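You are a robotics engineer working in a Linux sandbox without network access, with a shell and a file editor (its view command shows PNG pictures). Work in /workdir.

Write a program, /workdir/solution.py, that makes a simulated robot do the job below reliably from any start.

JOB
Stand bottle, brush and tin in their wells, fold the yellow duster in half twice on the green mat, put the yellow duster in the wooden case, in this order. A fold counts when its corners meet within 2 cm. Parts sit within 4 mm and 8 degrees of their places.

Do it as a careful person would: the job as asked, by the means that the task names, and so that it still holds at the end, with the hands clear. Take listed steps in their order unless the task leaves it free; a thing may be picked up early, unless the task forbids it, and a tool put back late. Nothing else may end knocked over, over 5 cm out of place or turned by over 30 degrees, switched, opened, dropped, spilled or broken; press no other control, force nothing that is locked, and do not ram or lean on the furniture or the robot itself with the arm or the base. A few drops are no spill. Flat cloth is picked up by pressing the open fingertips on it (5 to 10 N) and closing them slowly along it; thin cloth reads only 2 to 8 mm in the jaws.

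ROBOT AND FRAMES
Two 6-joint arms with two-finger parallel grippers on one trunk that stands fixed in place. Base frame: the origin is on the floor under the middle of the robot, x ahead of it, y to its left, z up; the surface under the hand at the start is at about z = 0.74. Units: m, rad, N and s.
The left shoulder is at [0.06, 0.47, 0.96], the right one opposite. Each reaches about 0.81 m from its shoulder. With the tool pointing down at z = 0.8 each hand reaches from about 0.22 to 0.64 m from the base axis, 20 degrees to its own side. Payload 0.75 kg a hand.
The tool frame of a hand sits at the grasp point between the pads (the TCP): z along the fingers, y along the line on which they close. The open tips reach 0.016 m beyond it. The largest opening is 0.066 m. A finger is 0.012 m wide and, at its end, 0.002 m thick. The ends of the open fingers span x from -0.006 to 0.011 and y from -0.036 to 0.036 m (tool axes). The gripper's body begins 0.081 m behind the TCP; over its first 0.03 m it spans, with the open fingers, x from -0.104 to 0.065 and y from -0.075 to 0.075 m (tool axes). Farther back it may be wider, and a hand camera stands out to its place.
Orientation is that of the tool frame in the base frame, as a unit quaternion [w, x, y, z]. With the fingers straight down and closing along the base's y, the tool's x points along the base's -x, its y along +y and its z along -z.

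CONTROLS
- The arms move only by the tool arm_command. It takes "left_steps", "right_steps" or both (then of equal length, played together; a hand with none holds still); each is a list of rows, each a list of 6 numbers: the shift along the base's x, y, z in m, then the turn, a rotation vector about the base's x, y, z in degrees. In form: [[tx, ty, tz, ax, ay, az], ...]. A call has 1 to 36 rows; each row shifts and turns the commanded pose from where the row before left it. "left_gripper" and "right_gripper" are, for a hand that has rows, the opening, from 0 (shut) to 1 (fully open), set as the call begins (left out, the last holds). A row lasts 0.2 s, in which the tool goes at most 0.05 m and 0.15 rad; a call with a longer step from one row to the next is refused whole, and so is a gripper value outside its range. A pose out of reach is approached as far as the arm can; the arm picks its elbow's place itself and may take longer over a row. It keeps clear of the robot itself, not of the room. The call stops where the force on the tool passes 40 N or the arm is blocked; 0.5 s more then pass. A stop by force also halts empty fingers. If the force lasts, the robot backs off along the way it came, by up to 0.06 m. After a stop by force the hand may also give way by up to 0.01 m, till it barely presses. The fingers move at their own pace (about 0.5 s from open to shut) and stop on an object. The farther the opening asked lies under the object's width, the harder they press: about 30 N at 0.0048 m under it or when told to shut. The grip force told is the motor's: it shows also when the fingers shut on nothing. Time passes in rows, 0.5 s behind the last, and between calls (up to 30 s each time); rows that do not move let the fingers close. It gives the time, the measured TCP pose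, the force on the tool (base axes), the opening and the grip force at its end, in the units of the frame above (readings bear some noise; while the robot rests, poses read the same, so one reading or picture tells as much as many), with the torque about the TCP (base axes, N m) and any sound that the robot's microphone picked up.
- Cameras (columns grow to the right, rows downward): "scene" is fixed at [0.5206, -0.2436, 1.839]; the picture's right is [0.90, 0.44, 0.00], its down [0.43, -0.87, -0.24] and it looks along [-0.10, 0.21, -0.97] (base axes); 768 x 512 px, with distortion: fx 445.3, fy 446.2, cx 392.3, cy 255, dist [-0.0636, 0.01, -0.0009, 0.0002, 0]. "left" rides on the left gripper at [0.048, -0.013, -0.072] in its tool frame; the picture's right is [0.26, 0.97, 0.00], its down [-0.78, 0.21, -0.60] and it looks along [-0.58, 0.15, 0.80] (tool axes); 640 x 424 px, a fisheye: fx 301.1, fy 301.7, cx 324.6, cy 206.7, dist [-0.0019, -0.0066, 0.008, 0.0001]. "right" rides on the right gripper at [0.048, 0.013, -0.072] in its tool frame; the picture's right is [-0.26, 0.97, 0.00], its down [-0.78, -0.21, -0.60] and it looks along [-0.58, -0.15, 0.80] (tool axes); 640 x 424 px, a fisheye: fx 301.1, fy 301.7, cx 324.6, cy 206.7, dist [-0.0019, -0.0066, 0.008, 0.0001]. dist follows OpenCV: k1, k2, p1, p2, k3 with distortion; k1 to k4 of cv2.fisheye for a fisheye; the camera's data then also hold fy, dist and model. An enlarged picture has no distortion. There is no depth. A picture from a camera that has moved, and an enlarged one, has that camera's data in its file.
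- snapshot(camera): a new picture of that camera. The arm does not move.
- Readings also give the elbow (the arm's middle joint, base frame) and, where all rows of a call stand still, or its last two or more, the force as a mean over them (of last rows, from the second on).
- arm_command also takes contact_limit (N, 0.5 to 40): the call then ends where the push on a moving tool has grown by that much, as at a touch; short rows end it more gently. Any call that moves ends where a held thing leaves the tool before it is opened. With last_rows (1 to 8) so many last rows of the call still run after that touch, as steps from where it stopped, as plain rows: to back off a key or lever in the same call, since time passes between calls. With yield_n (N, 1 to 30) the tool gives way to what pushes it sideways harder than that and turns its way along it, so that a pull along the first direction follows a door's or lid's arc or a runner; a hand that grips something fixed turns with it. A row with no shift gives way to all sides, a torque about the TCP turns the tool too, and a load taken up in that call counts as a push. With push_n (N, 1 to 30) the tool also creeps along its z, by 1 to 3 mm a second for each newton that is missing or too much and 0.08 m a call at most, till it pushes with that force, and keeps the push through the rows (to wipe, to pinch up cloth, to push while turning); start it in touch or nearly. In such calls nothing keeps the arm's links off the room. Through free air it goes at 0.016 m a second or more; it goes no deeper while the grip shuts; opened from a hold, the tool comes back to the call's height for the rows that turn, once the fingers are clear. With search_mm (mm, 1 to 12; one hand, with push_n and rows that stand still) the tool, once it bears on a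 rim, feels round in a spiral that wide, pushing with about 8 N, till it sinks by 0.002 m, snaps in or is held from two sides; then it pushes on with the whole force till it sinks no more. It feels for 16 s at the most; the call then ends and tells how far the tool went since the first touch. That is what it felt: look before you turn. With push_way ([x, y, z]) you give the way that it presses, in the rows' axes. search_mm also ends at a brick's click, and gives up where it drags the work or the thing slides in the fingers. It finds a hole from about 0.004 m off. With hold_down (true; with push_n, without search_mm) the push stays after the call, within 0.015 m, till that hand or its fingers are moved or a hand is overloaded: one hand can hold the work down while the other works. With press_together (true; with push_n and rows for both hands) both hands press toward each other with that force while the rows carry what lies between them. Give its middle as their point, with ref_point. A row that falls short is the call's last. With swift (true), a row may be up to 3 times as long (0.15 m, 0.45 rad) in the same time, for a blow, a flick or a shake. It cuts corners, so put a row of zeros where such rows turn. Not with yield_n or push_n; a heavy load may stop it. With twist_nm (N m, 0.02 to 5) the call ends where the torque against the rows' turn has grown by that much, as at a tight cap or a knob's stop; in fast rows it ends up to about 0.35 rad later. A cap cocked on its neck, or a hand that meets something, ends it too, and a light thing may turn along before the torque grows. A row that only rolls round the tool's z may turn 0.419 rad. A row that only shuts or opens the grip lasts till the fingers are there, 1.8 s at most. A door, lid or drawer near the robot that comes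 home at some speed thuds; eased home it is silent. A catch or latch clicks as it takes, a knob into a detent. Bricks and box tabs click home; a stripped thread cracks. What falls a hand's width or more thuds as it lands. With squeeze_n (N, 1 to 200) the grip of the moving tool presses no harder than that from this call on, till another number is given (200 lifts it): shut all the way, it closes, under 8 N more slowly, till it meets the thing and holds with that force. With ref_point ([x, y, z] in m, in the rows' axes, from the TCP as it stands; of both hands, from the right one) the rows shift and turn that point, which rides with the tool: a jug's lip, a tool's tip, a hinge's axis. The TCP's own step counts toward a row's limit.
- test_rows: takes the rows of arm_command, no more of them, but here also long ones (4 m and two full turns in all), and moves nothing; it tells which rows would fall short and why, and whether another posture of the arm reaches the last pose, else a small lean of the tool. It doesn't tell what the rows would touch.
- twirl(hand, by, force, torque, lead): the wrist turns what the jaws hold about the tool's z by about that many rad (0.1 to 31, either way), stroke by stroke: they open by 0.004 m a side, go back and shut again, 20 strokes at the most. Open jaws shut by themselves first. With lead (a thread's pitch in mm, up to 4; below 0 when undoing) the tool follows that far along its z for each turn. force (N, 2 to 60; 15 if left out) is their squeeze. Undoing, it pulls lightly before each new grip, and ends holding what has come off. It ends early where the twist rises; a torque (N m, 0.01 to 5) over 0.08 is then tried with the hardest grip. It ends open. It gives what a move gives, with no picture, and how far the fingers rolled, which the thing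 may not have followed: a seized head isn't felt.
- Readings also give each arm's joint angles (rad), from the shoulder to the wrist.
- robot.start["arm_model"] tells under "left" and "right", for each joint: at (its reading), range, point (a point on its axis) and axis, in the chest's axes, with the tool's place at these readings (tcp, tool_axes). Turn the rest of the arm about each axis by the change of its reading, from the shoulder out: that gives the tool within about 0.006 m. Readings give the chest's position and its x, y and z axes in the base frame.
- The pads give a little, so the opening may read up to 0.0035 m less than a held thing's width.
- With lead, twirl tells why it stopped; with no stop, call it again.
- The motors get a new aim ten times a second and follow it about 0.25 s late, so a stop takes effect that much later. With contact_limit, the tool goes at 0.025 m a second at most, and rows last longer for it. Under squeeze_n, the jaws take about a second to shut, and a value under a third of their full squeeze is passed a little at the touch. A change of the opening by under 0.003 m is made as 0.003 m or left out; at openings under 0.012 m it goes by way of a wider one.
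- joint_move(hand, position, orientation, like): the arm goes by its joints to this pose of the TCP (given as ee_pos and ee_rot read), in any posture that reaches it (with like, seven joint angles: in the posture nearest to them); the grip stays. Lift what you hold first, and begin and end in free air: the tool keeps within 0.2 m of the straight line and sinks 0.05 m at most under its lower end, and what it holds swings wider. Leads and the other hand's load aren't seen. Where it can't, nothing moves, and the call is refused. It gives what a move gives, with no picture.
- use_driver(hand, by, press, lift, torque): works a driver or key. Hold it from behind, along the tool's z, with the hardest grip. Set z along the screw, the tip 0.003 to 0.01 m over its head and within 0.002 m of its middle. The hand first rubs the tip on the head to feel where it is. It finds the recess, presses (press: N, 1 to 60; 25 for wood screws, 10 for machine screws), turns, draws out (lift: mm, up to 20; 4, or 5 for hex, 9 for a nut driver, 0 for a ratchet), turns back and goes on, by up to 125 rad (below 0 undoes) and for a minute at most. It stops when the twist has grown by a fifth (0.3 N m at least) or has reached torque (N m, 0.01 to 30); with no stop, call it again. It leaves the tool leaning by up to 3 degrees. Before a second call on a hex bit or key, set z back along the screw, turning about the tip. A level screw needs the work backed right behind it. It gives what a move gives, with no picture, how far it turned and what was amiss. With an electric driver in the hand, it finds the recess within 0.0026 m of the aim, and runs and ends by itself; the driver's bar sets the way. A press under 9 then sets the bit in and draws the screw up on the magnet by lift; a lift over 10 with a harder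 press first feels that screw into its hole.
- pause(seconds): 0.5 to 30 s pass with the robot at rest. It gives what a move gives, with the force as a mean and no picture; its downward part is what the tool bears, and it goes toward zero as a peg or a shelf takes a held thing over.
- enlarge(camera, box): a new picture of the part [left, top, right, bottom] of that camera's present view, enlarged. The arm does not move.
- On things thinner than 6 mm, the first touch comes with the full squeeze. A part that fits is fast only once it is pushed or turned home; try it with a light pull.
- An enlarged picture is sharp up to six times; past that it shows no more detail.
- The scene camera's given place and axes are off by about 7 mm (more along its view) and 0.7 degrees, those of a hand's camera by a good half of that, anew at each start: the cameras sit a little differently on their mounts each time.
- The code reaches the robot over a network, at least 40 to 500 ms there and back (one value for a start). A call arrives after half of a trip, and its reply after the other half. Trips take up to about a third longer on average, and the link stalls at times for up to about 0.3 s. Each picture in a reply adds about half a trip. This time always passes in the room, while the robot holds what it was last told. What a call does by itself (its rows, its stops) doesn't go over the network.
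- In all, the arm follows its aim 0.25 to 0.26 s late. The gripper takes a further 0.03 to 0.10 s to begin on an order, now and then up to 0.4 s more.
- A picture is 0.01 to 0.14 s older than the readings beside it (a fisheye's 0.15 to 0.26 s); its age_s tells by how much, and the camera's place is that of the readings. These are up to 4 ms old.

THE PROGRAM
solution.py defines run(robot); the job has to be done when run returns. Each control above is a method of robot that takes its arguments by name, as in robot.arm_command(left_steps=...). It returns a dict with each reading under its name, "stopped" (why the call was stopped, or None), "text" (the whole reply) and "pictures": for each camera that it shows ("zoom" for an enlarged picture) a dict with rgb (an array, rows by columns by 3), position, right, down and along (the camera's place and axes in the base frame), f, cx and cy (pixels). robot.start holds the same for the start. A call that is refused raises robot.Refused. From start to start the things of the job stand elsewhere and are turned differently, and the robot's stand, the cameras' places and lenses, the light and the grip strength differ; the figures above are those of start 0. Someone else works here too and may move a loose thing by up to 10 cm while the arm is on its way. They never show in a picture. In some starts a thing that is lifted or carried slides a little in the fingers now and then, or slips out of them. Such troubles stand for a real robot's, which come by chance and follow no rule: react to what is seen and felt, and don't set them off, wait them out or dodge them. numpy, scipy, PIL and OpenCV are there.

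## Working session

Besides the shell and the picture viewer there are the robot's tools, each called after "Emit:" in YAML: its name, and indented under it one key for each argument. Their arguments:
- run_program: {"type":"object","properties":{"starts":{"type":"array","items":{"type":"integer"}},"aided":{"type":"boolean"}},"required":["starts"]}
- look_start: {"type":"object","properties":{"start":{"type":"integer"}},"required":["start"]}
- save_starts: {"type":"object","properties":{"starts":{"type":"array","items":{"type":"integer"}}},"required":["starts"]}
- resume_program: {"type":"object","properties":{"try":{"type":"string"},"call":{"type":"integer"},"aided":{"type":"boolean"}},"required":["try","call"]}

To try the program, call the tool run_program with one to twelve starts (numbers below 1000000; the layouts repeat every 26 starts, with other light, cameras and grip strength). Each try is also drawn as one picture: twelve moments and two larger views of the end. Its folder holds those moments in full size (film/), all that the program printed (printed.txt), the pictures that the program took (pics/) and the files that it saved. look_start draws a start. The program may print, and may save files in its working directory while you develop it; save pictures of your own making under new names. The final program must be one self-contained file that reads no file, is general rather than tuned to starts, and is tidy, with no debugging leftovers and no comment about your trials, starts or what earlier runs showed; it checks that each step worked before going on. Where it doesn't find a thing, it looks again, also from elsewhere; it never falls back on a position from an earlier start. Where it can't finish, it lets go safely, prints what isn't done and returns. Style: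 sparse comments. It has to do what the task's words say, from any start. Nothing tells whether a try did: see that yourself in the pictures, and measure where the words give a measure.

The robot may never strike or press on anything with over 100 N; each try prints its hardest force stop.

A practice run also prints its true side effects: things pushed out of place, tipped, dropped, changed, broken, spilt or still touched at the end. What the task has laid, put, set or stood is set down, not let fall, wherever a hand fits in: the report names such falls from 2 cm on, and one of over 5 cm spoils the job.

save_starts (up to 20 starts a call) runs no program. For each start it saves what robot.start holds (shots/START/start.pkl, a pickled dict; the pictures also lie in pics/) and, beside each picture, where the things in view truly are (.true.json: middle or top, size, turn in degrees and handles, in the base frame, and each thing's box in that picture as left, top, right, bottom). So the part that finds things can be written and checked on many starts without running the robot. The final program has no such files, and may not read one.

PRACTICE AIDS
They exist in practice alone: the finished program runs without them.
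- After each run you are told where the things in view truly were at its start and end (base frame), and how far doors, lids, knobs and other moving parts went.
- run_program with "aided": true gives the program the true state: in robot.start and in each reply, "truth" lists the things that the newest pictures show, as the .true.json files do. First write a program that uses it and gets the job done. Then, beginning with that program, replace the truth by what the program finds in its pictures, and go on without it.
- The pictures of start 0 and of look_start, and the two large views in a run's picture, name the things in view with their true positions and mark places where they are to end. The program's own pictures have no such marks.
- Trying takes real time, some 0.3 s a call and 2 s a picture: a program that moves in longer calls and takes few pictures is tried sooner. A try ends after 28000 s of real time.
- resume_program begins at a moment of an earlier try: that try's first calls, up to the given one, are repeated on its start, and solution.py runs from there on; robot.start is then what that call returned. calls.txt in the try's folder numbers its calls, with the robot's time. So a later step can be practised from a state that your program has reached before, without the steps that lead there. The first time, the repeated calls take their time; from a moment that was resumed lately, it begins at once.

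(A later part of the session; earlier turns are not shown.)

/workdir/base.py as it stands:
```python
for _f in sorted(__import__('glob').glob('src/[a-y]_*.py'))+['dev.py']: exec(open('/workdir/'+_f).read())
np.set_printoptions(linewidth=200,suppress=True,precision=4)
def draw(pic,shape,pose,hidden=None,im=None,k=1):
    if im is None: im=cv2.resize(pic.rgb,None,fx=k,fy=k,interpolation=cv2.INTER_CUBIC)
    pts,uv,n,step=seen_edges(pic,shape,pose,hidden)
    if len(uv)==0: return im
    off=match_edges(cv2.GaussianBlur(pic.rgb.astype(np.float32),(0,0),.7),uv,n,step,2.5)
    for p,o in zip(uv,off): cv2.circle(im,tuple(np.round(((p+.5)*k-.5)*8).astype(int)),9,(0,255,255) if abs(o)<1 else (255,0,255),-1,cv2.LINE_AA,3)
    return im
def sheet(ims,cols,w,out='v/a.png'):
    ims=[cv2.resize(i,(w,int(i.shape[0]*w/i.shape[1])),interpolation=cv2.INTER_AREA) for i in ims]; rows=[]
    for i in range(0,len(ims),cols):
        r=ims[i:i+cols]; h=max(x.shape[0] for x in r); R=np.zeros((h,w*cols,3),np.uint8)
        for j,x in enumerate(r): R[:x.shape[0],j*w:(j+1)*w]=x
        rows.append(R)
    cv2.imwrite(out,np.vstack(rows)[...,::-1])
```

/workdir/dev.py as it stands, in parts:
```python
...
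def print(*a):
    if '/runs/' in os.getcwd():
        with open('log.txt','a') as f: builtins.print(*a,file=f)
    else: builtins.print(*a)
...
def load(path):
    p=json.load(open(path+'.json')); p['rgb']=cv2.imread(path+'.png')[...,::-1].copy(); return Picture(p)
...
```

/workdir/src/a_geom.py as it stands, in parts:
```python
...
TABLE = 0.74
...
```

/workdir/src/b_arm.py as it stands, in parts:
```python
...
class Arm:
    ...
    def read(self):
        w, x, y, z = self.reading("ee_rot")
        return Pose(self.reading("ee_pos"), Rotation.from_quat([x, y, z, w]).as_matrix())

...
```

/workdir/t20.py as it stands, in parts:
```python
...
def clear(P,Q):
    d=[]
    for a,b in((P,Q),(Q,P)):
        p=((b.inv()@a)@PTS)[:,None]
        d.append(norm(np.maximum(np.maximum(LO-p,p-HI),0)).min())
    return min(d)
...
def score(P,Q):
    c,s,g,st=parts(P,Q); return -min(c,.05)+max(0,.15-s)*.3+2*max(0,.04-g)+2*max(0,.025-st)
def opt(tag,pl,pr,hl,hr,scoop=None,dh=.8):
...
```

View /workdir/v/a.png

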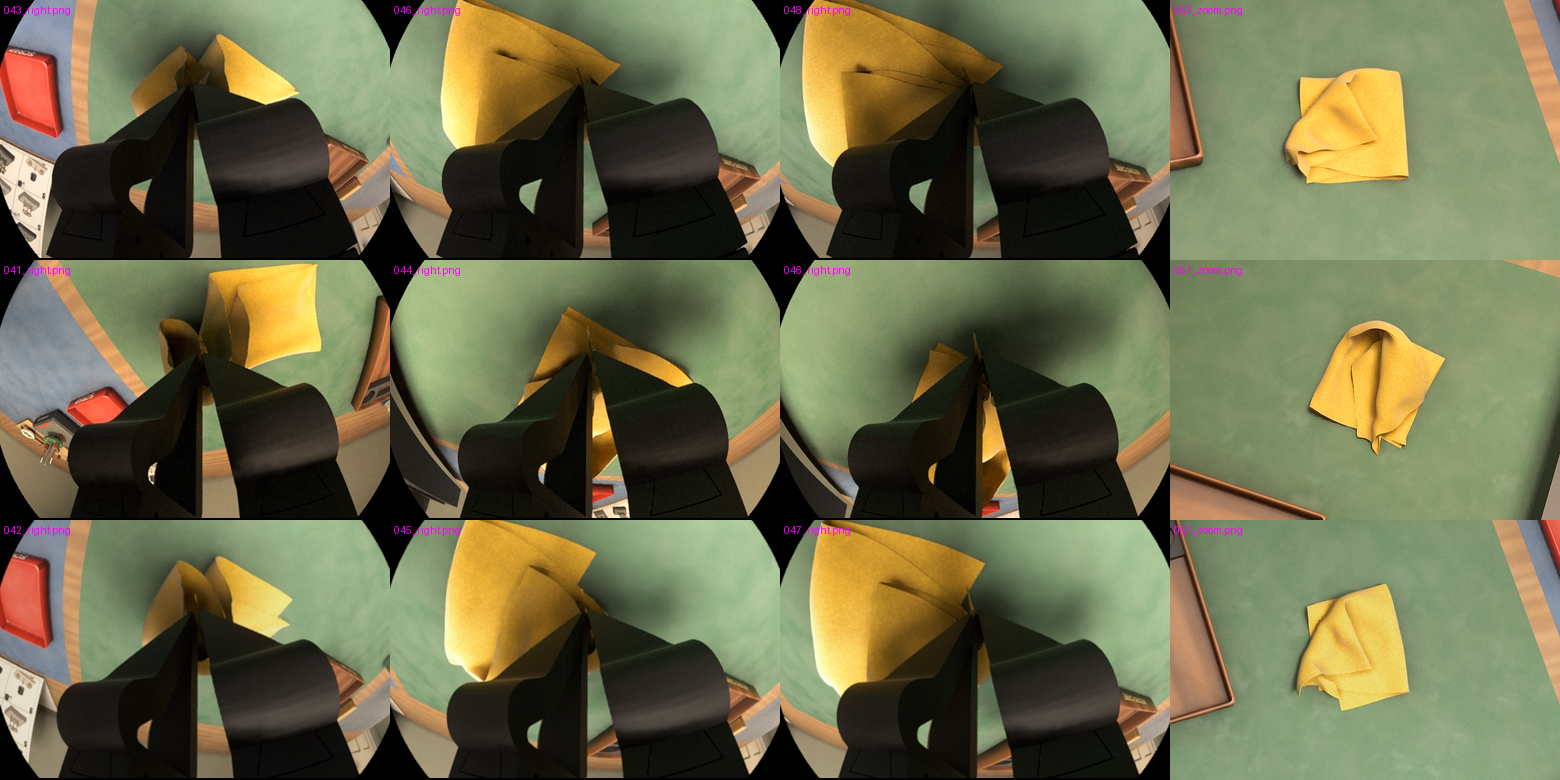

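```bash
cd /workdir; cat > t22.py <<'E'
exec(open('t20.py').read().split("if __name__")[0])
T=TABLE; q=np.pi/4; i=.013
for name,xl,xr,hl,hr in (('i',.29+i,.416-i,-3*q,3*q),('i-rev',.29+i,.416-i,-3*q,-q),('ii',.416-i,.29+i,-q,q)):
    print(name); y=-.117
    opt('Lscoops',[xl,y,T],[xr,y,T+.015],hl,hr,'L',1.6); opt('Rscoops',[xl,y,T+.015],[xr,y,T],hl,hr,'R',1.6)
    if name=='i-rev': continue
    for tag,y,z in (('start',-.11,.02),('apex',.015,.13),('end',.146,.012)): opt(tag,[xl,y,T+z],[xr,y,T+z],(hl-q*1.3)/2,(hr+q*1.3)/2,None,1.5)
E
python3 t22.py
```

```text
i
Lscoops L [-2.16  0.29  0.44] R [ 2.44 -0.01 -0.14] [ 0.    -0.012  0.04   0.066]
Rscoops L [-2.35 -0.11  0.34] R [ 2.34 -0.01  0.01] [0.    0.15  0.077 0.025]
start L [-1.71 -0.18  0.52] R [ 1.99  0.61 -0.39] [0.05  0.15  0.042 0.025]
apex L [-1.7  -0.57 -0.04] R [ 1.54  0.32 -0.44] [0.051 0.234 0.167 0.077]
end L [-1.84  0.01  0.07] R [ 2.63 -0.34 -0.59] [0.    0.046 0.04  0.04 ]
i-rev
Lscoops L [-2.16  0.29  0.44] R [-0.83 -0.07  0.08] [ 0.    -0.012  0.04   0.066]
Rscoops L [-1.69 -0.2   0.52] R [-0.59  0.37 -0.25] [0.043 0.155 0.04  0.025]
ii
Lscoops L [-0.98 -0.31  0.47] R [ 0.81  0.06 -0.02] [0.    0.058 0.036 0.051]
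Rscoops L [-0.75 -0.36  0.55] R [ 0.78 -0.   -0.  ] [0.    0.136 0.04  0.045]
start L [-0.91 -0.31  0.53] R [ 0.93 -0.   -0.01] [0.    0.15  0.05  0.042]
apex L [-0.95  0.37  0.3 ] R [ 0.81 -0.61 -0.01] [0.056 0.166 0.162 0.072]
end L [-1.08  0.61  0.27] R [ 1.28 -0.14 -0.59] [0.049 0.161 0.04  0.025]
```

```bash
cd /workdir; python3 - <<'E'
import pickle
d=pickle.load(open('shots/0/start.pkl','rb'))
m=d['arm_model']['left']; print([(j['range']) for j in m['joints']] if 'joints' in m else m)
E
cat src/c_fit.py | sed -n 1,400p
```

```text
{'at': [0.69272, 0.06929, 0.0, 1.43937, -0.0007, 1.64445, 0.69028], 'range': [[-3.05433, 3.05433], [-1.81514, 1.22173], [0.0, 0.0], [0.03491, 3.10669], [-3.05433, 3.05433], [-1.8326, 2.19911], [-3.05433, 3.05433]], 'point': [[0.06, 0.47, -0.0481], [0.06, 0.47, 0.0], [0.06, 0.47, 0.0], [0.1217, 0.4188, 0.2952], [0.2753, 0.2913, 0.3076], [0.3521, 0.2276, 0.3138], [0.3512, 0.2284, 0.2091]], 'axis': [[0.0, 0.0, -1.0], [0.6386, 0.7695, 0.0], [0.0, 0.0, 0.0], [0.6386, 0.7695, 0.0], [-0.7681, 0.6374, -0.0621], [0.6386, 0.7696, 0.0008], [0.0083, -0.0079, 0.9999]], 'slides': [False, False, False, False, False, False, False], 'tcp': [0.3505, 0.2292, 0.1141], 'tool_axes': [[-1.0, 0.0015, 0.0075], [0.0016, 1.0, 0.0079], [-0.0075, 0.0079, -0.9999]]}


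# ---------------------------------------------------------------- fitting shapes to pictures

def tones(rgb):
    """Log red/green, log green/blue and log brightness."""
    v = np.log(np.asarray(rgb, np.float32) + 6)
    return np.stack([v[..., 0] - v[..., 1], v[..., 1] - v[..., 2], v.mean(-1)], -1)


def sample(image, pixels):
    uv = np.asarray(pixels, np.float32)
    grid = uv.reshape(len(uv), -1, 2)
    out = cv2.remap(image, grid[..., 0], grid[..., 1], cv2.INTER_LINEAR, borderMode=cv2.BORDER_REPLICATE)
    return out.reshape(uv.shape[:-1] + image.shape[2:])


class Edges:
    """Points on a shape's edges, with their direction, a way into the shape and the tone step to expect."""

    def __init__(self):
        self.parts = []

    def add(self, points, along, inward, step, keep=True):
        rows = np.hstack([np.broadcast_to(v, points.shape) for v in (points, along, inward, step)])
        self.parts.append(rows[np.broadcast_to(keep, len(rows))])

    def table(self):
        return np.vstack(self.parts).reshape(-1, 4, 3).transpose(1, 0, 2)


class Fit:
    def __init__(self, pose, info, share, count, error):
        self.pose, self.info, self.share, self.count, self.error = pose, info, share, count, error


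def seen_edges(pic, shape, pose, hidden):
    points, along, inward, step = shape(pose.inv() @ pic.pose.p).table()
    uv = pic.project(pose @ points)
    t = unit(pic.project(pose @ (points + 1e-4 * along)) - uv)
    n = t[:, ::-1] * [-1, 1]
    n *= np.sign(((pic.project(pose @ (points + 1e-4 * inward)) - uv) * n).sum(1))[:, None]
    keep = pic.holds(uv, 4) & ((pose @ points - pic.pose.p) @ pic.pose.R[:, 2] > 0.01)
    if hidden is not None:
        keep &= sample(hidden, uv) == 0
    return points[keep], uv[keep], n[keep], step[keep]


def pixel_slopes(pic, pose, points, uv, spread):
    return np.stack([pic.project(pose.nudged(s * 1e-3) @ points) - uv for s in spread.T], -1) * 1e3


def search_shape(pic, shape, pose, spread, hidden):
    """Cross-entropy search, coarse to fine, for the pose whose edges show the expected contrast."""
    rng = np.random.default_rng(0)
    k = spread.shape[1]
    mean, cov = np.zeros(k), np.eye(k)
    for _ in range(7):
        at = pose.nudged(spread @ mean)
        points, uv, n, step = seen_edges(pic, shape, at, hidden)
        if len(points) < 12:
            break
        few = slice(None, None, len(points) // 160 + 1)
        points, uv, n, step = points[few], uv[few], n[few], step[few]
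        slopes = pixel_slopes(pic, at, points, uv, spread)
        tries = rng.multivariate_normal(np.zeros(k), cov, 900)
        moves = np.einsum("ijk,mk->mij", slopes, tries)
        scale = np.clip(0.5 * np.sqrt(((moves * n).sum(-1) ** 2).mean()), 1.5, 12)
        image = tones(cv2.GaussianBlur(pic.rgb, (0, 0), scale / 2))
        contrast = sample(image, uv + moves + scale * n) - sample(image, uv + moves - scale * n)
        score = np.clip((contrast * step).sum(-1), -0.3, 1).mean(1) - 0.002 * ((tries + mean) ** 2).sum(1)
        best = tries[np.argsort(-score)[:40]]
        mean, cov = mean + best.mean(0), 0.8 * np.cov(best.T).reshape(k, k) + 0.12 * cov
    return mean


def match_edges(image, uv, n, step, reach):
    """Offset along each normal of the nearest edge with the expected tone step; NaN where there is none."""
    s = np.arange(-reach - 2, reach + 2.25, 0.5)
    line = uv[:, None] + s[:, None] * n[:, None]
    side = n[:, None, ::-1] * [-1, 1]
    rgb = sum(sample(image, line + d * side) for d in (-1.5, -0.5, 0.5, 1.5)) / 4
    tone = (tones(rgb) * step[:, None]).sum(-1)
    contrast = tone[:, 8:] - tone[:, :-8]
    slope = norm(rgb[:, 6:-2] - rgb[:, 2:-6])
    s = s[4:-4]
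    peak = (slope[:, 1:-1] >= slope[:, :-2]) & (slope[:, 1:-1] > slope[:, 2:]) & (contrast[:, 1:-1] > 0.35)
    worth = np.minimum(contrast, 1.5) * np.sqrt(slope) * np.exp(-0.7 * (s / reach) ** 2)
    i, rows = np.where(peak, worth[:, 1:-1], -1).argmax(1) + 1, np.arange(len(uv))
    a, b, c = slope[rows, i - 1], slope[rows, i], slope[rows, i + 1]
    return np.where(peak.any(1), s[i] + 0.25 * (c - a) / np.maximum(2 * b - a - c, 1e-6), np.nan)


def fit_shape(pic, shape, pose, spread, hidden=None, search=True):
    """Fit a shape to a picture. The columns of spread are the likely shifts and turns of its pose."""
    spread = np.diag(spread) if np.ndim(spread) == 1 else spread
    spread = spread[:, norm(spread.T) > 0]
    u = search_shape(pic, shape, pose, spread, hidden) if search else np.zeros(spread.shape[1])
    image = cv2.GaussianBlur(pic.rgb.astype(np.float32), (0, 0), 0.7)
    for reach in (6, 4, 3, 2.5):
        at = pose.nudged(spread @ u)
        points, uv, n, step = seen_edges(pic, shape, at, hidden)
        offset = match_edges(image, uv, n, step, reach) if len(points) else np.zeros(0)
        found = np.isfinite(offset)
        if found.sum() < 8:
            return Fit(pose, np.zeros((6, 6)), 0.0, 0, np.inf)
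        full = np.einsum("ijk,ij->ik", pixel_slopes(pic, at, points, uv, np.eye(6) * 0.01), n)[found] * 100
        slopes, offset, du = full @ spread, offset[found], np.zeros(len(u))
        for width in np.array([1, 0.6, 0.4, 0.3]) * reach:
            weight = 0.25 / (1 + ((offset - slopes @ du) / width) ** 2) ** 2
            normal = slopes.T @ (slopes * weight[:, None]) + np.eye(len(u))
            du = np.linalg.solve(normal, slopes.T @ (weight * offset) - u)
        u = u + du
    left = np.abs(offset - slopes @ du)
    good = left < 1.5
    return Fit(pose.nudged(spread @ u), full.T @ (full * weight[:, None]), good.sum() / len(points),
               int(good.sum()), np.sqrt(np.mean(np.minimum(left, 1.5) ** 2)))


def sway(pic, pose, shift, turn):
    """The spread of a shape's seeming pose that comes from an uncertain camera."""
    spread = np.diag([shift] * 3 + [turn] * 3)
    spread[:3, 3:] = turn * np.cross(np.eye(3), pose.p - pic.pose.p).T
    return spread


# ---------------------------------------------------------------- shapes of the case and the parts

CASE_HALF, CASE_HIGH, WALL, FLOOR = np.array([0.13, 0.105]), 0.028, 0.006, 0.005
INSERT_X, INSERT_TOP = 0.0672, 0.019
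WELL_X = 0.097
WELL_Y = {"bottle": 0.0735, "brush": 0.0019, "tin": -0.0716}
PLAY = 0.0013
BOTTLE_R, TIN_R = 0.016, 0.02
BRUSH_HALF = np.array([0.04, 0.015])

WOOD_ON_MAT = np.array([3.0, 0, 0])
FOAM_ON_WOOD = np.array([-3.0, -2.5, -0.4])
LIGHTER = np.array([0, 0, 4.0])


def ring(radius, z, n=40):
    a = np.arange(n) * 2 * np.pi / n
    out = np.c_[np.cos(a), np.sin(a), 0 * a]
    return out * radius + UP * z, np.cross(UP, out), out


def rectangle(half, z, gap=0.004, trim=0.003):
    rows = []
    for k in range(4):
        out, along = flat(k * np.pi / 2), flat((k + 1) * np.pi / 2)
        length = half[1 - k % 2] - trim
        for s in np.linspace(-length, length, int(2 * length / gap) + 1):
            rows.append([out * half[k % 2] + along * s + UP * z, along, out])
    return np.array(rows).transpose(1, 0, 2)


def grazing(eye, points, along, out, radius):
    """The outline of a rounded edge whose axis runs through the points."""
    n = unit(np.cross(along, points - eye))
    n *= np.sign((n * out).sum(1))[:, None]
    return points + radius * n, n


RIM = rectangle(CASE_HALF - WALL / 2, CASE_HIGH - WALL / 2, 0.006, 0.008)
FOOT = rectangle(CASE_HALF - WALL / 2, WALL / 2, 0.006, 0.008)
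INSERT_HALF = np.array([(CASE_HALF[0] - WALL - INSERT_X) / 2, CASE_HALF[1] - WALL])
INSERT = rectangle(INSERT_HALF, INSERT_TOP, 0.003)
WELL_RIMS = {"bottle": ring(BOTTLE_R + PLAY, INSERT_TOP), "tin": ring(TIN_R + PLAY, INSERT_TOP, 48),
             "brush": rectangle(BRUSH_HALF[::-1] + PLAY, INSERT_TOP, 0.003)}


def facing(eye, points, out):
    return (unit(eye - points) * out).sum(1)


def case_shape(eye, filled=()):
    edges = Edges()
    points, along, out = RIM
    outline, n = grazing(eye, points, along, out, WALL / 2)
    edges.add(outline, along, -n, WOOD_ON_MAT, facing(eye, outline, out) < -0.02)
    points, along, out = FOOT
    edges.add(grazing(eye, points, along, -UP, WALL / 2)[0], along, UP, WOOD_ON_MAT, facing(eye, points, out) > 0.1)

    def at_level(points, z):
        return points + (eye - points) * ((z - points[:, 2]) / (eye[2] - points[:, 2]))[:, None]

    def over_rim(points):
        return (np.abs(at_level(points, CASE_HIGH - 0.001)[:, :2]) < CASE_HALF - WALL + 1e-4).all(1)

    points, along, out = INSERT
    points = points + [INSERT_X + INSERT_HALF[0], 0, 0]
    front = (out[:, 0] < -0.5) & (facing(eye, points, out) > 0)
    edges.add(points, along, -out, FOAM_ON_WOOD, ~front & over_rim(points))
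    edges.add(points, along, -out, LIGHTER, front & (facing(eye, points, out) > 0.2) & over_rim(points))
    points = points - UP * (INSERT_TOP - FLOOR)
    edges.add(points, along, UP, FOAM_ON_WOOD, front & over_rim(points))

    for name, (points, along, out) in WELL_RIMS.items():
        if name in filled:
            continue
        middle = np.array([WELL_X, WELL_Y[name], 0])

        def within(p):
            if name == "brush":
                return (np.abs(p - middle)[:, :2] < BRUSH_HALF[::-1] + PLAY).all(1)
            return norm((p - middle)[:, :2]) < norm(points[0, :2])

        top = points + middle
        low = top - UP * (INSERT_TOP - FLOOR)
        on_floor = within(at_level(top, FLOOR))
        edges.add(top, along, out, FOAM_ON_WOOD, on_floor & over_rim(top))
        edges.add(top, along, out, LIGHTER, ~on_floor & (np.abs(facing(eye, top, out)) > 0.2) & over_rim(top))
        edges.add(low, along, out, FOAM_ON_WOOD, within(at_level(low, INSERT_TOP)) & over_rim(low))
    return edges
```

```bash
cd /workdir; cat >> cl2.py <<'E'
def slack(q): return min(q[2]-.45,2.95-q[2],q[4]-.28,2.15-q[4],2.9-abs(q[3]),2.9-abs(q[5]),1.25-q[1])
E
sed -i 's/d.append(norm(np.maximum(np.maximum(LO-p,p-HI),0)).min())/g=np.maximum(LO-p,p-HI); d.append(norm(np.maximum(g,0)).min()-2e-4*(g.max(-1)<0).sum())/; s/max(0,.15-s)/max(0,.13-s)/; s/max(0,.04-g)/max(0,.033-g)/; s/max(0,.025-st)/max(0,.02-st)/' t20.py
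cat > t22.py <<'E'
exec(open('t20.py').read().split("if __name__")[0])
T=TABLE; q=np.pi/4; i=.013
for name,xl,xr,hl,hr,y in (('i',.29+i,.416-i,-3*q,3*q,-.117),('i-rev',.29+i,.416-i,-3*q,-q,-.117),('i-norm',.29+i,.416-i,q,3*q,-.07),('ii',.416-i,.29+i,-q,q,-.1)):
    print(name)
    opt('Lscoops',[xl,y,T],[xr,y,T+.015],hl,hr,'L',1.2); opt('Rscoops',[xl,y,T+.015],[xr,y,T],hl,hr,'R',1.2)
    if '-' in name: continue
    for tag,y,z in (('start',y,.02),('apex',y+.13,.13),('end',y+.263,.012)): opt(tag,[xl,y,T+z],[xr,y,T+z],hl,hr,None,1.2)
E
python3 t22.py
```

```text
i
Lscoops L [-2.16  0.33  0.5 ] R [ 1.88  0.61 -0.47] [0.015 0.105 0.033 0.07 ]
Rscoops L [-2.33  0.02  0.76] R [ 2.54  0.5  -0.34] [0.025 0.131 0.033 0.039]
start L [-2.32 -0.17  0.22] R [ 2.25  0.72 -0.26] [0.05  0.135 0.037 0.021]
apex L [-2.59 -0.48  0.16] R [ 2.31  0.38 -0.48] [0.052 0.331 0.161 0.08 ]
end L [-1.6  -0.06  0.71] R [ 2.91 -0.18 -0.7 ] [0.029 0.145 0.033 0.04 ]
i-rev
Lscoops L [-2.16  0.33  0.5 ] R [-0.59  0.5  -0.33] [0.005 0.104 0.033 0.07 ]
Rscoops L [-1.72 -0.24  0.47] R [-0.62  0.4  -0.29] [0.05  0.223 0.034 0.02 ]
i-norm
Lscoops L [0.99 0.02 0.03] R [ 2.11  0.64 -0.39] [0.021 0.13  0.033 0.043]
Rscoops L [ 0.39 -0.35  0.41] R [ 2.16  0.33 -0.5 ] [0.032 0.133 0.033 0.02 ]
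ii
Lscoops L [-0.99 -0.33  0.5 ] R [ 0.4  -0.3  -0.69] [0.015 0.138 0.033 0.026]
Rscoops L [-0.08  0.14  0.72] R [ 0.99 -0.14 -0.21] [0.01  0.13  0.034 0.026]
start L [-0.66  0.14  0.71] R [ 0.55 -0.32 -0.72] [0.05  0.141 0.037 0.021]
apex L [-0.85  0.3   0.22] R [ 0.68 -0.62  0.06] [0.05  0.309 0.161 0.071]
end L [-0.84  0.41  0.57] R [ 0.19 -0.36 -0.58] [0.05  0.137 0.034 0.02 ]
```

```bash
cd /workdir && ls && cat src/a_geom.py src/b_arm.py
```

```text
__pycache__
base.py
cache
cache.sh
cl.py
cl2.py
cl3.py
dev.py
e1.py
e10.py
e11.py
e12.py
e13.py
e2.py
e3.py
e4.py
e5.py
e6.py
e7.py
e8.py
e9.py
kin.py
lg.py
lib0.py
mk.sh
mont.py
pics
runs
shots
solution.py
src
start0
t1.py
t10.py
t11.py
t12.py
t13.py
t14.py
t15.py
t16.py
t17.py
t18.py
t19.py
t2.py
t20.py
t21.py
t22.py
t3.py
t4.py
t5.py
t6.py
t7.py
t8.py
t9.py
v
zm.sh
import cv2
import numpy as np
from scipy.optimize import least_squares
from scipy.spatial.transform import Rotation

TABLE = 0.74
UP = np.array([0.0, 0.0, 1.0])
SHOULDER = {"left": np.array([0.06, 0.47, 0.96]), "right": np.array([0.06, -0.47, 0.96])}
UPPER_ARM, ELBOW_KINK = np.hypot(0.3, 0.06), np.arctan2(0.06, 0.3)
FOREARM, HAND = 0.3, 0.1997


class Trouble(Exception):
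    """A step that could not be done."""


# ---------------------------------------------------------------- geometry

def unit(v):
    return v / (np.linalg.norm(v, axis=-1, keepdims=True) + 1e-12)


def norm(v):
    return np.linalg.norm(v, axis=-1)


def rot(v):
    return cv2.Rodrigues(np.asarray(v, float))[0]


def rotvec(R):
    return Rotation.from_matrix(R).as_rotvec()


def rot_y(a):
    c, s = np.cos(a), np.sin(a)
    return np.array([[c, 0, s], [0, 1, 0], [-s, 0, c]])


def rot_z(a):
    c, s = np.cos(a), np.sin(a)
    return np.array([[c, -s, 0], [s, c, 0], [0, 0, 1]])


def wrap(a, period=2 * np.pi):
    return (a + period / 2) % period - period / 2


def heading(v):
    return np.arctan2(v[1], v[0])


def flat(a):
    return np.array([np.cos(a), np.sin(a), 0.0])


def at_height(p, z):
    return np.array([p[0], p[1], z])


class Pose:
    def __init__(self, p=(0, 0, 0), R=np.eye(3)):
        self.p, self.R = np.array(p, float), np.array(R, float)

    def __matmul__(self, other):
        if isinstance(other, Pose):
            return Pose(self.p + self.R @ other.p, self.R @ other.R)
        return np.asarray(other, float) @ self.R.T + self.p

    def __add__(self, shift):
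        return Pose(self.p + shift, self.R)

    def __sub__(self, shift):
        return Pose(self.p - shift, self.R)

    def inv(self):
        return Pose(-self.R.T @ self.p, self.R.T)

    def nudged(self, x):
        return Pose(self.p + x[:3], rot(x[3:6]) @ self.R)

    def gap(self, other):
        return np.r_[other.p - self.p, rotvec(other.R @ self.R.T)]

    def toward(self, other, t):
        return self.nudged(self.gap(other) * t)

    @property
    def yaw(self):
        return heading(self.R[:, 0])

    @property
    def lean(self):
        return np.arccos(np.clip(self.R[2, 2], -1, 1))


def tool_axes(yaw, tilt=0.0):
    """Fingers closing level and across the heading yaw, leaning toward it by tilt."""
    return rot_z(yaw) @ rot_y(-tilt) @ np.diag([-1.0, 1.0, -1.0])


def forward(side, q):
    R = rot_z(q[0])
    p = SHOULDER[side] + R @ rot_y(q[1]) @ [0.06, 0, 0.3]
    R = R @ rot_y(q[1] + q[2])
    p = p + R[:, 2] * FOREARM
    R = R @ rot_z(q[3]) @ rot_y(q[4]) @ rot_z(q[5])
    return Pose(p + R[:, 2] * HAND, R)


def inverse(side, pose):
    """Joint angles for a pose; out of reach, those of the stretched arm."""
    w = pose.p - pose.R[:, 2] * HAND - SHOULDER[side]
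    waist, r = heading(w), np.hypot(w[0], w[1])
    bend = np.arccos(np.clip((w @ w - UPPER_ARM ** 2 - FOREARM ** 2) / (2 * UPPER_ARM * FOREARM), -1, 1))
    lift = np.arctan2(r, w[2]) - np.arctan2(FOREARM * np.sin(bend), UPPER_ARM + FOREARM * np.cos(bend))
    M = (rot_z(waist) @ rot_y(lift + bend)).T @ pose.R
    return np.array([waist, lift - ELBOW_KINK, bend + ELBOW_KINK, np.arctan2(M[1, 2], M[0, 2]),
                     np.arccos(np.clip(M[2, 2], -1, 1)), np.arctan2(M[2, 1], -M[2, 0])])


class Picture:
    def __init__(self, data):
        self.rgb = np.asarray(data["rgb"])
        u, _, v = np.linalg.svd(np.array([data["right"], data["down"], data["along"]], float).T)
        self.told = self.pose = Pose(data["position"], u @ v)
        self.focal = np.array([data["f"], data.get("fy", data["f"])], float)
        self.middle = np.array([data["cx"], data["cy"]], float)
        self.model = data.get("model")
        self.dist = np.array(data.get("dist", np.zeros(5)), float)
        self.size = np.array(self.rgb.shape[1::-1])

    def project(self, points, pose=None):
        pose = pose or self.pose
        c = (np.asarray(points, float) - pose.p) @ pose.R
        xy, z = c[..., :2], c[..., 2:]
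        if self.model == "fisheye":
            r = norm(xy)[..., None] + 1e-12
            t = np.arctan2(r, z)
            xy = xy / r * t * (1 + np.polyval(np.r_[self.dist[3::-1], 0], t * t))
        else:
            xy = xy / np.maximum(z, 1e-3)
            if self.dist.any():
                k1, k2, p1, p2, k3 = self.dist
                r2 = (xy ** 2).sum(-1, keepdims=True)
                skew = 2 * xy * (xy @ [p2, p1])[..., None] + r2 * [p2, p1]
                xy = xy * (1 + np.polyval([k3, k2, k1, 0], np.minimum(r2, 1.5))) + skew
        return xy * self.focal + self.middle

    def rays(self, pixels):
        pixels = np.asarray(pixels, float)
        q = ((pixels - self.middle) / self.focal).reshape(-1, 1, 2)
        if self.model == "fisheye":
            q = cv2.fisheye.undistortPoints(q, np.eye(3), self.dist[:4])
        elif self.dist.any():
            q = cv2.undistortPoints(q, np.eye(3), self.dist)
        d = np.c_[q.reshape(-1, 2), np.ones(len(q))] @ self.pose.R.T
        return unit(d).reshape(pixels.shape[:-1] + (3,))

    def on_plane(self, pixels, z):
        d = self.rays(pixels)
        return self.pose.p + d * (z - self.pose.p[2]) / np.minimum(d[..., 2:], -1e-3)

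    def holds(self, pixels, margin=0):
        inside = ((pixels >= margin) & (pixels <= self.size - 1 - margin)).all(-1)
        if self.model == "fisheye":
            inside &= norm(pixels - self.middle) < 315 - margin
        return inside

    def box(self, points, margin=0):
        uv = self.project(points)
        low = np.clip(uv.min(0) - margin, 0, self.size - 24)
        high = np.clip(uv.max(0) + margin, low + 24, self.size)
        return [int(v) for v in np.r_[low, high]]


# ---------------------------------------------------------------- arms

JOINT_PLAY = np.array([0.5, 0.5, 1.0, 2.0, 2.0, 3.0]) / 1e3
FULL_OPEN = 0.066


def friction_leads(q):
    """How far the command has to lead joints that turn back, and joints that turn ahead."""
    wrist = UPPER_ARM * np.sin(q[1] + ELBOW_KINK) + FOREARM * np.sin(q[1] + q[2])
    hand = HAND * (np.sin(q[1] + q[2]) * np.cos(q[4]) + np.cos(q[1] + q[2]) * np.sin(q[4]) * np.cos(q[3]))
    return np.array([[-2.0, -3 - 74 * wrist - 23 * hand, -14.0, -3.0, -3.5, -3.5],
                     [1.5, 9 - 26 * wrist - 25 * hand, -1.0, 3.0, 3.5, 3.0]]) / 1e3


def slack(q):
    """How far a posture is from the stretched arm, the straight wrist and the joints' ends (rad)."""
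    return min(q[2] - 0.5, 2.9 - q[2], q[4] - 0.3, 2.1 - q[4], 2.9 - abs(q[3]), 2.9 - abs(q[5]), 1.15 - q[1])


class Arm:
    """One arm. Poses and joint angles are the true ones: the readings corrected by the surveyed offsets."""

    def __init__(self, rig, side):
        self.rig, self.side = rig, side
        self.sign = 1 if side == "left" else -1
        self.offsets, self.mount_error = np.zeros(6), np.zeros(6)
        self.mount = self.read.inv() @ Picture(rig.state["pictures"][side]).told
        self.way, self.learned = np.zeros(6), np.zeros((2, 6))
        self.command, self.q = self.read, self.joints

    def reading(self, name):
        return self.rig.state[f"{self.side}_{name}"]

    @property
    def read(self):
        w, x, y, z = self.reading("ee_rot")
        return Pose(self.reading("ee_pos"), Rotation.from_quat([x, y, z, w]).as_matrix())

    @property
    def joints(self):
        return inverse(self.side, self.read) + self.offsets

    @property
    def pose(self):
        return forward(self.side, self.joints)

    @property
    def aim(self):
        return forward(self.side, self.q)

    @property
    def width(self):
        return self.reading("grip_width")

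    @property
    def camera(self):
        return self.mount.nudged(self.mount_error)

    def rebase(self, learn=True):
        """Take up the path from where the arm has got to; a free arm also shows its friction."""
        self.q = self.joints
        lead = inverse(self.side, self.command) + self.offsets - self.q
        back, ahead = friction_leads(self.q) + self.learned
        way = 2 * (lead - back) / np.maximum(ahead - back, 1e-3) - 1
        if learn:
            way = np.where(np.abs(self.way) == 1, self.way * 2, way)
            self.learned += [(way < -1) * (lead - back), (way > 1) * (lead - ahead)]
            overlap = np.maximum(np.diff(friction_leads(self.q) + self.learned, axis=0)[0] * -1 + 1e-3, 0)
            self.learned += [-overlap * (way > 1), overlap * (way < -1)]
        self.way = np.clip(way, -1, 1)

    def resync(self):
        self.command = self.read
        self.learned[:] = 0
        self.rebase(learn=False)

    def commands(self, path):
        out = []
        for q in path:
            self.way = np.clip(self.way + (q - self.q) / JOINT_PLAY, -1, 1)
            self.q = q
            back, ahead = friction_leads(q) + self.learned
            out.append(forward(self.side, q - self.offsets + back + (ahead - back) * (self.way + 1) / 2))
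        return out

    def line(self, poses, step=0.04):
        """Joint path along straight lines through the poses."""
        path, last = [], self.aim
        for pose in poses:
            gap = last.gap(pose)
            n = int(max(norm(gap[:3]) / step, norm(gap[3:]) / min(0.12, 6 * step))) + 1
            path += [inverse(self.side, last.nudged(gap * (i + 1) / n)) for i in range(n)]
            last = pose
        return path

    def swing(self, pose, step=0.04):
        """Joint path straight through joint space."""
        goal = inverse(self.side, pose)
        fine = [forward(self.side, q) for q in np.linspace(self.q, goal, 9)]
        gaps = np.array([a.gap(b) for a, b in zip(fine, fine[1:])])
        n = int(8 * max(norm(gaps[:, :3]).max() / step, norm(gaps[:, 3:]).max() / min(0.13, 4 * step))) + 1
        return list(np.linspace(self.q, goal, n + 1)[1:])

    def follow(self, poses, step=0.04, free=True, **options):
        if free:
            self.rebase()
        return self.rig.play({self: self.line(poses, step)}, **options)

    def settle(self, pose, within=0.001, tries=4):
        for _ in range(tries):
            gap = self.pose.gap(pose)
            if norm(gap[:3]) < within and norm(gap[3:]) < 0.012:
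                break
            self.follow([pose], 0.01)

    def grip(self, width, rows=1, **options):
        return self.rig.play({self: [self.q] * rows}, grips={self: width}, **options)

    def look(self, points=None):
        """A picture from this hand, enlarged on the points if there are any."""
        pic = Picture(self.rig.robot.snapshot(camera=self.side)["pictures"][self.side])
        pic.q = inverse(self.side, pic.told @ self.mount.inv())
        pic.tool = forward(self.side, pic.q + self.offsets)
        pic.pose = pic.tool @ self.camera
        return pic


class Rig:
    def __init__(self, robot):
        self.robot, self.state = robot, robot.start
        self.left, self.right = self.arms = Arm(self, "left"), Arm(self, "right")
        self.overview = Picture(robot.start["pictures"]["scene"])

    def play(self, paths, grips=None, rest=0, **options):
        """Run joint paths side by side; returns why they were stopped, or None."""
        n = max(len(path) for path in paths.values()) + rest
        poses = {arm: arm.commands(path + path[-1:] * (n - len(path))) for arm, path in paths.items()}
        rows = {arm: [] for arm in paths}
        for i in range(n):
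            gaps = {arm: arm.command.gap(poses[arm][i]) for arm in paths}
            parts = int(max(max(norm(g[:3]) / 0.049, norm(g[3:]) / 0.147) for g in gaps.values())) + 1
            for arm, g in gaps.items():
                rows[arm] += [[round(float(v) / parts, 7) for v in np.r_[g[:3], np.degrees(g[3:])]]] * parts
                arm.command = poses[arm][i]
        options.update({arm.side + "_gripper": float(np.clip(w / FULL_OPEN, 0, 1)) for arm, w in (grips or {}).items()})
        for i in range(0, len(next(iter(rows.values()))), 36):
            self.state = self.robot.arm_command(**{a.side + "_steps": r[i:i + 36] for a, r in rows.items()}, **options)
            if self.state["stopped"]:
                for arm in paths:
                    arm.resync()
                return self.state["stopped"]
        return None

    def travel(self, goals, step=0.04, **options):
        for arm in goals:
            arm.rebase()
        return self.play({arm: arm.swing(pose, step) for arm, pose in goals.items()}, **options)

    def park(self, *arms, **options):
        return self.travel({a: Pose([0.24, a.sign * 0.66, 1.0], tool_axes(a.sign * 0.3)) for a in arms or self.arms},
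                           **options)

    def look(self, points=None):
        """A picture from the scene camera, enlarged on the points if there are any."""
        if points is None:
            pic = Picture(self.robot.snapshot(camera="scene")["pictures"]["scene"])
        else:
            pic = Picture(self.robot.enlarge(camera="scene", box=self.overview.box(points, 3))["pictures"]["zoom"])
        pic.pose = self.overview.pose
        return pic
```

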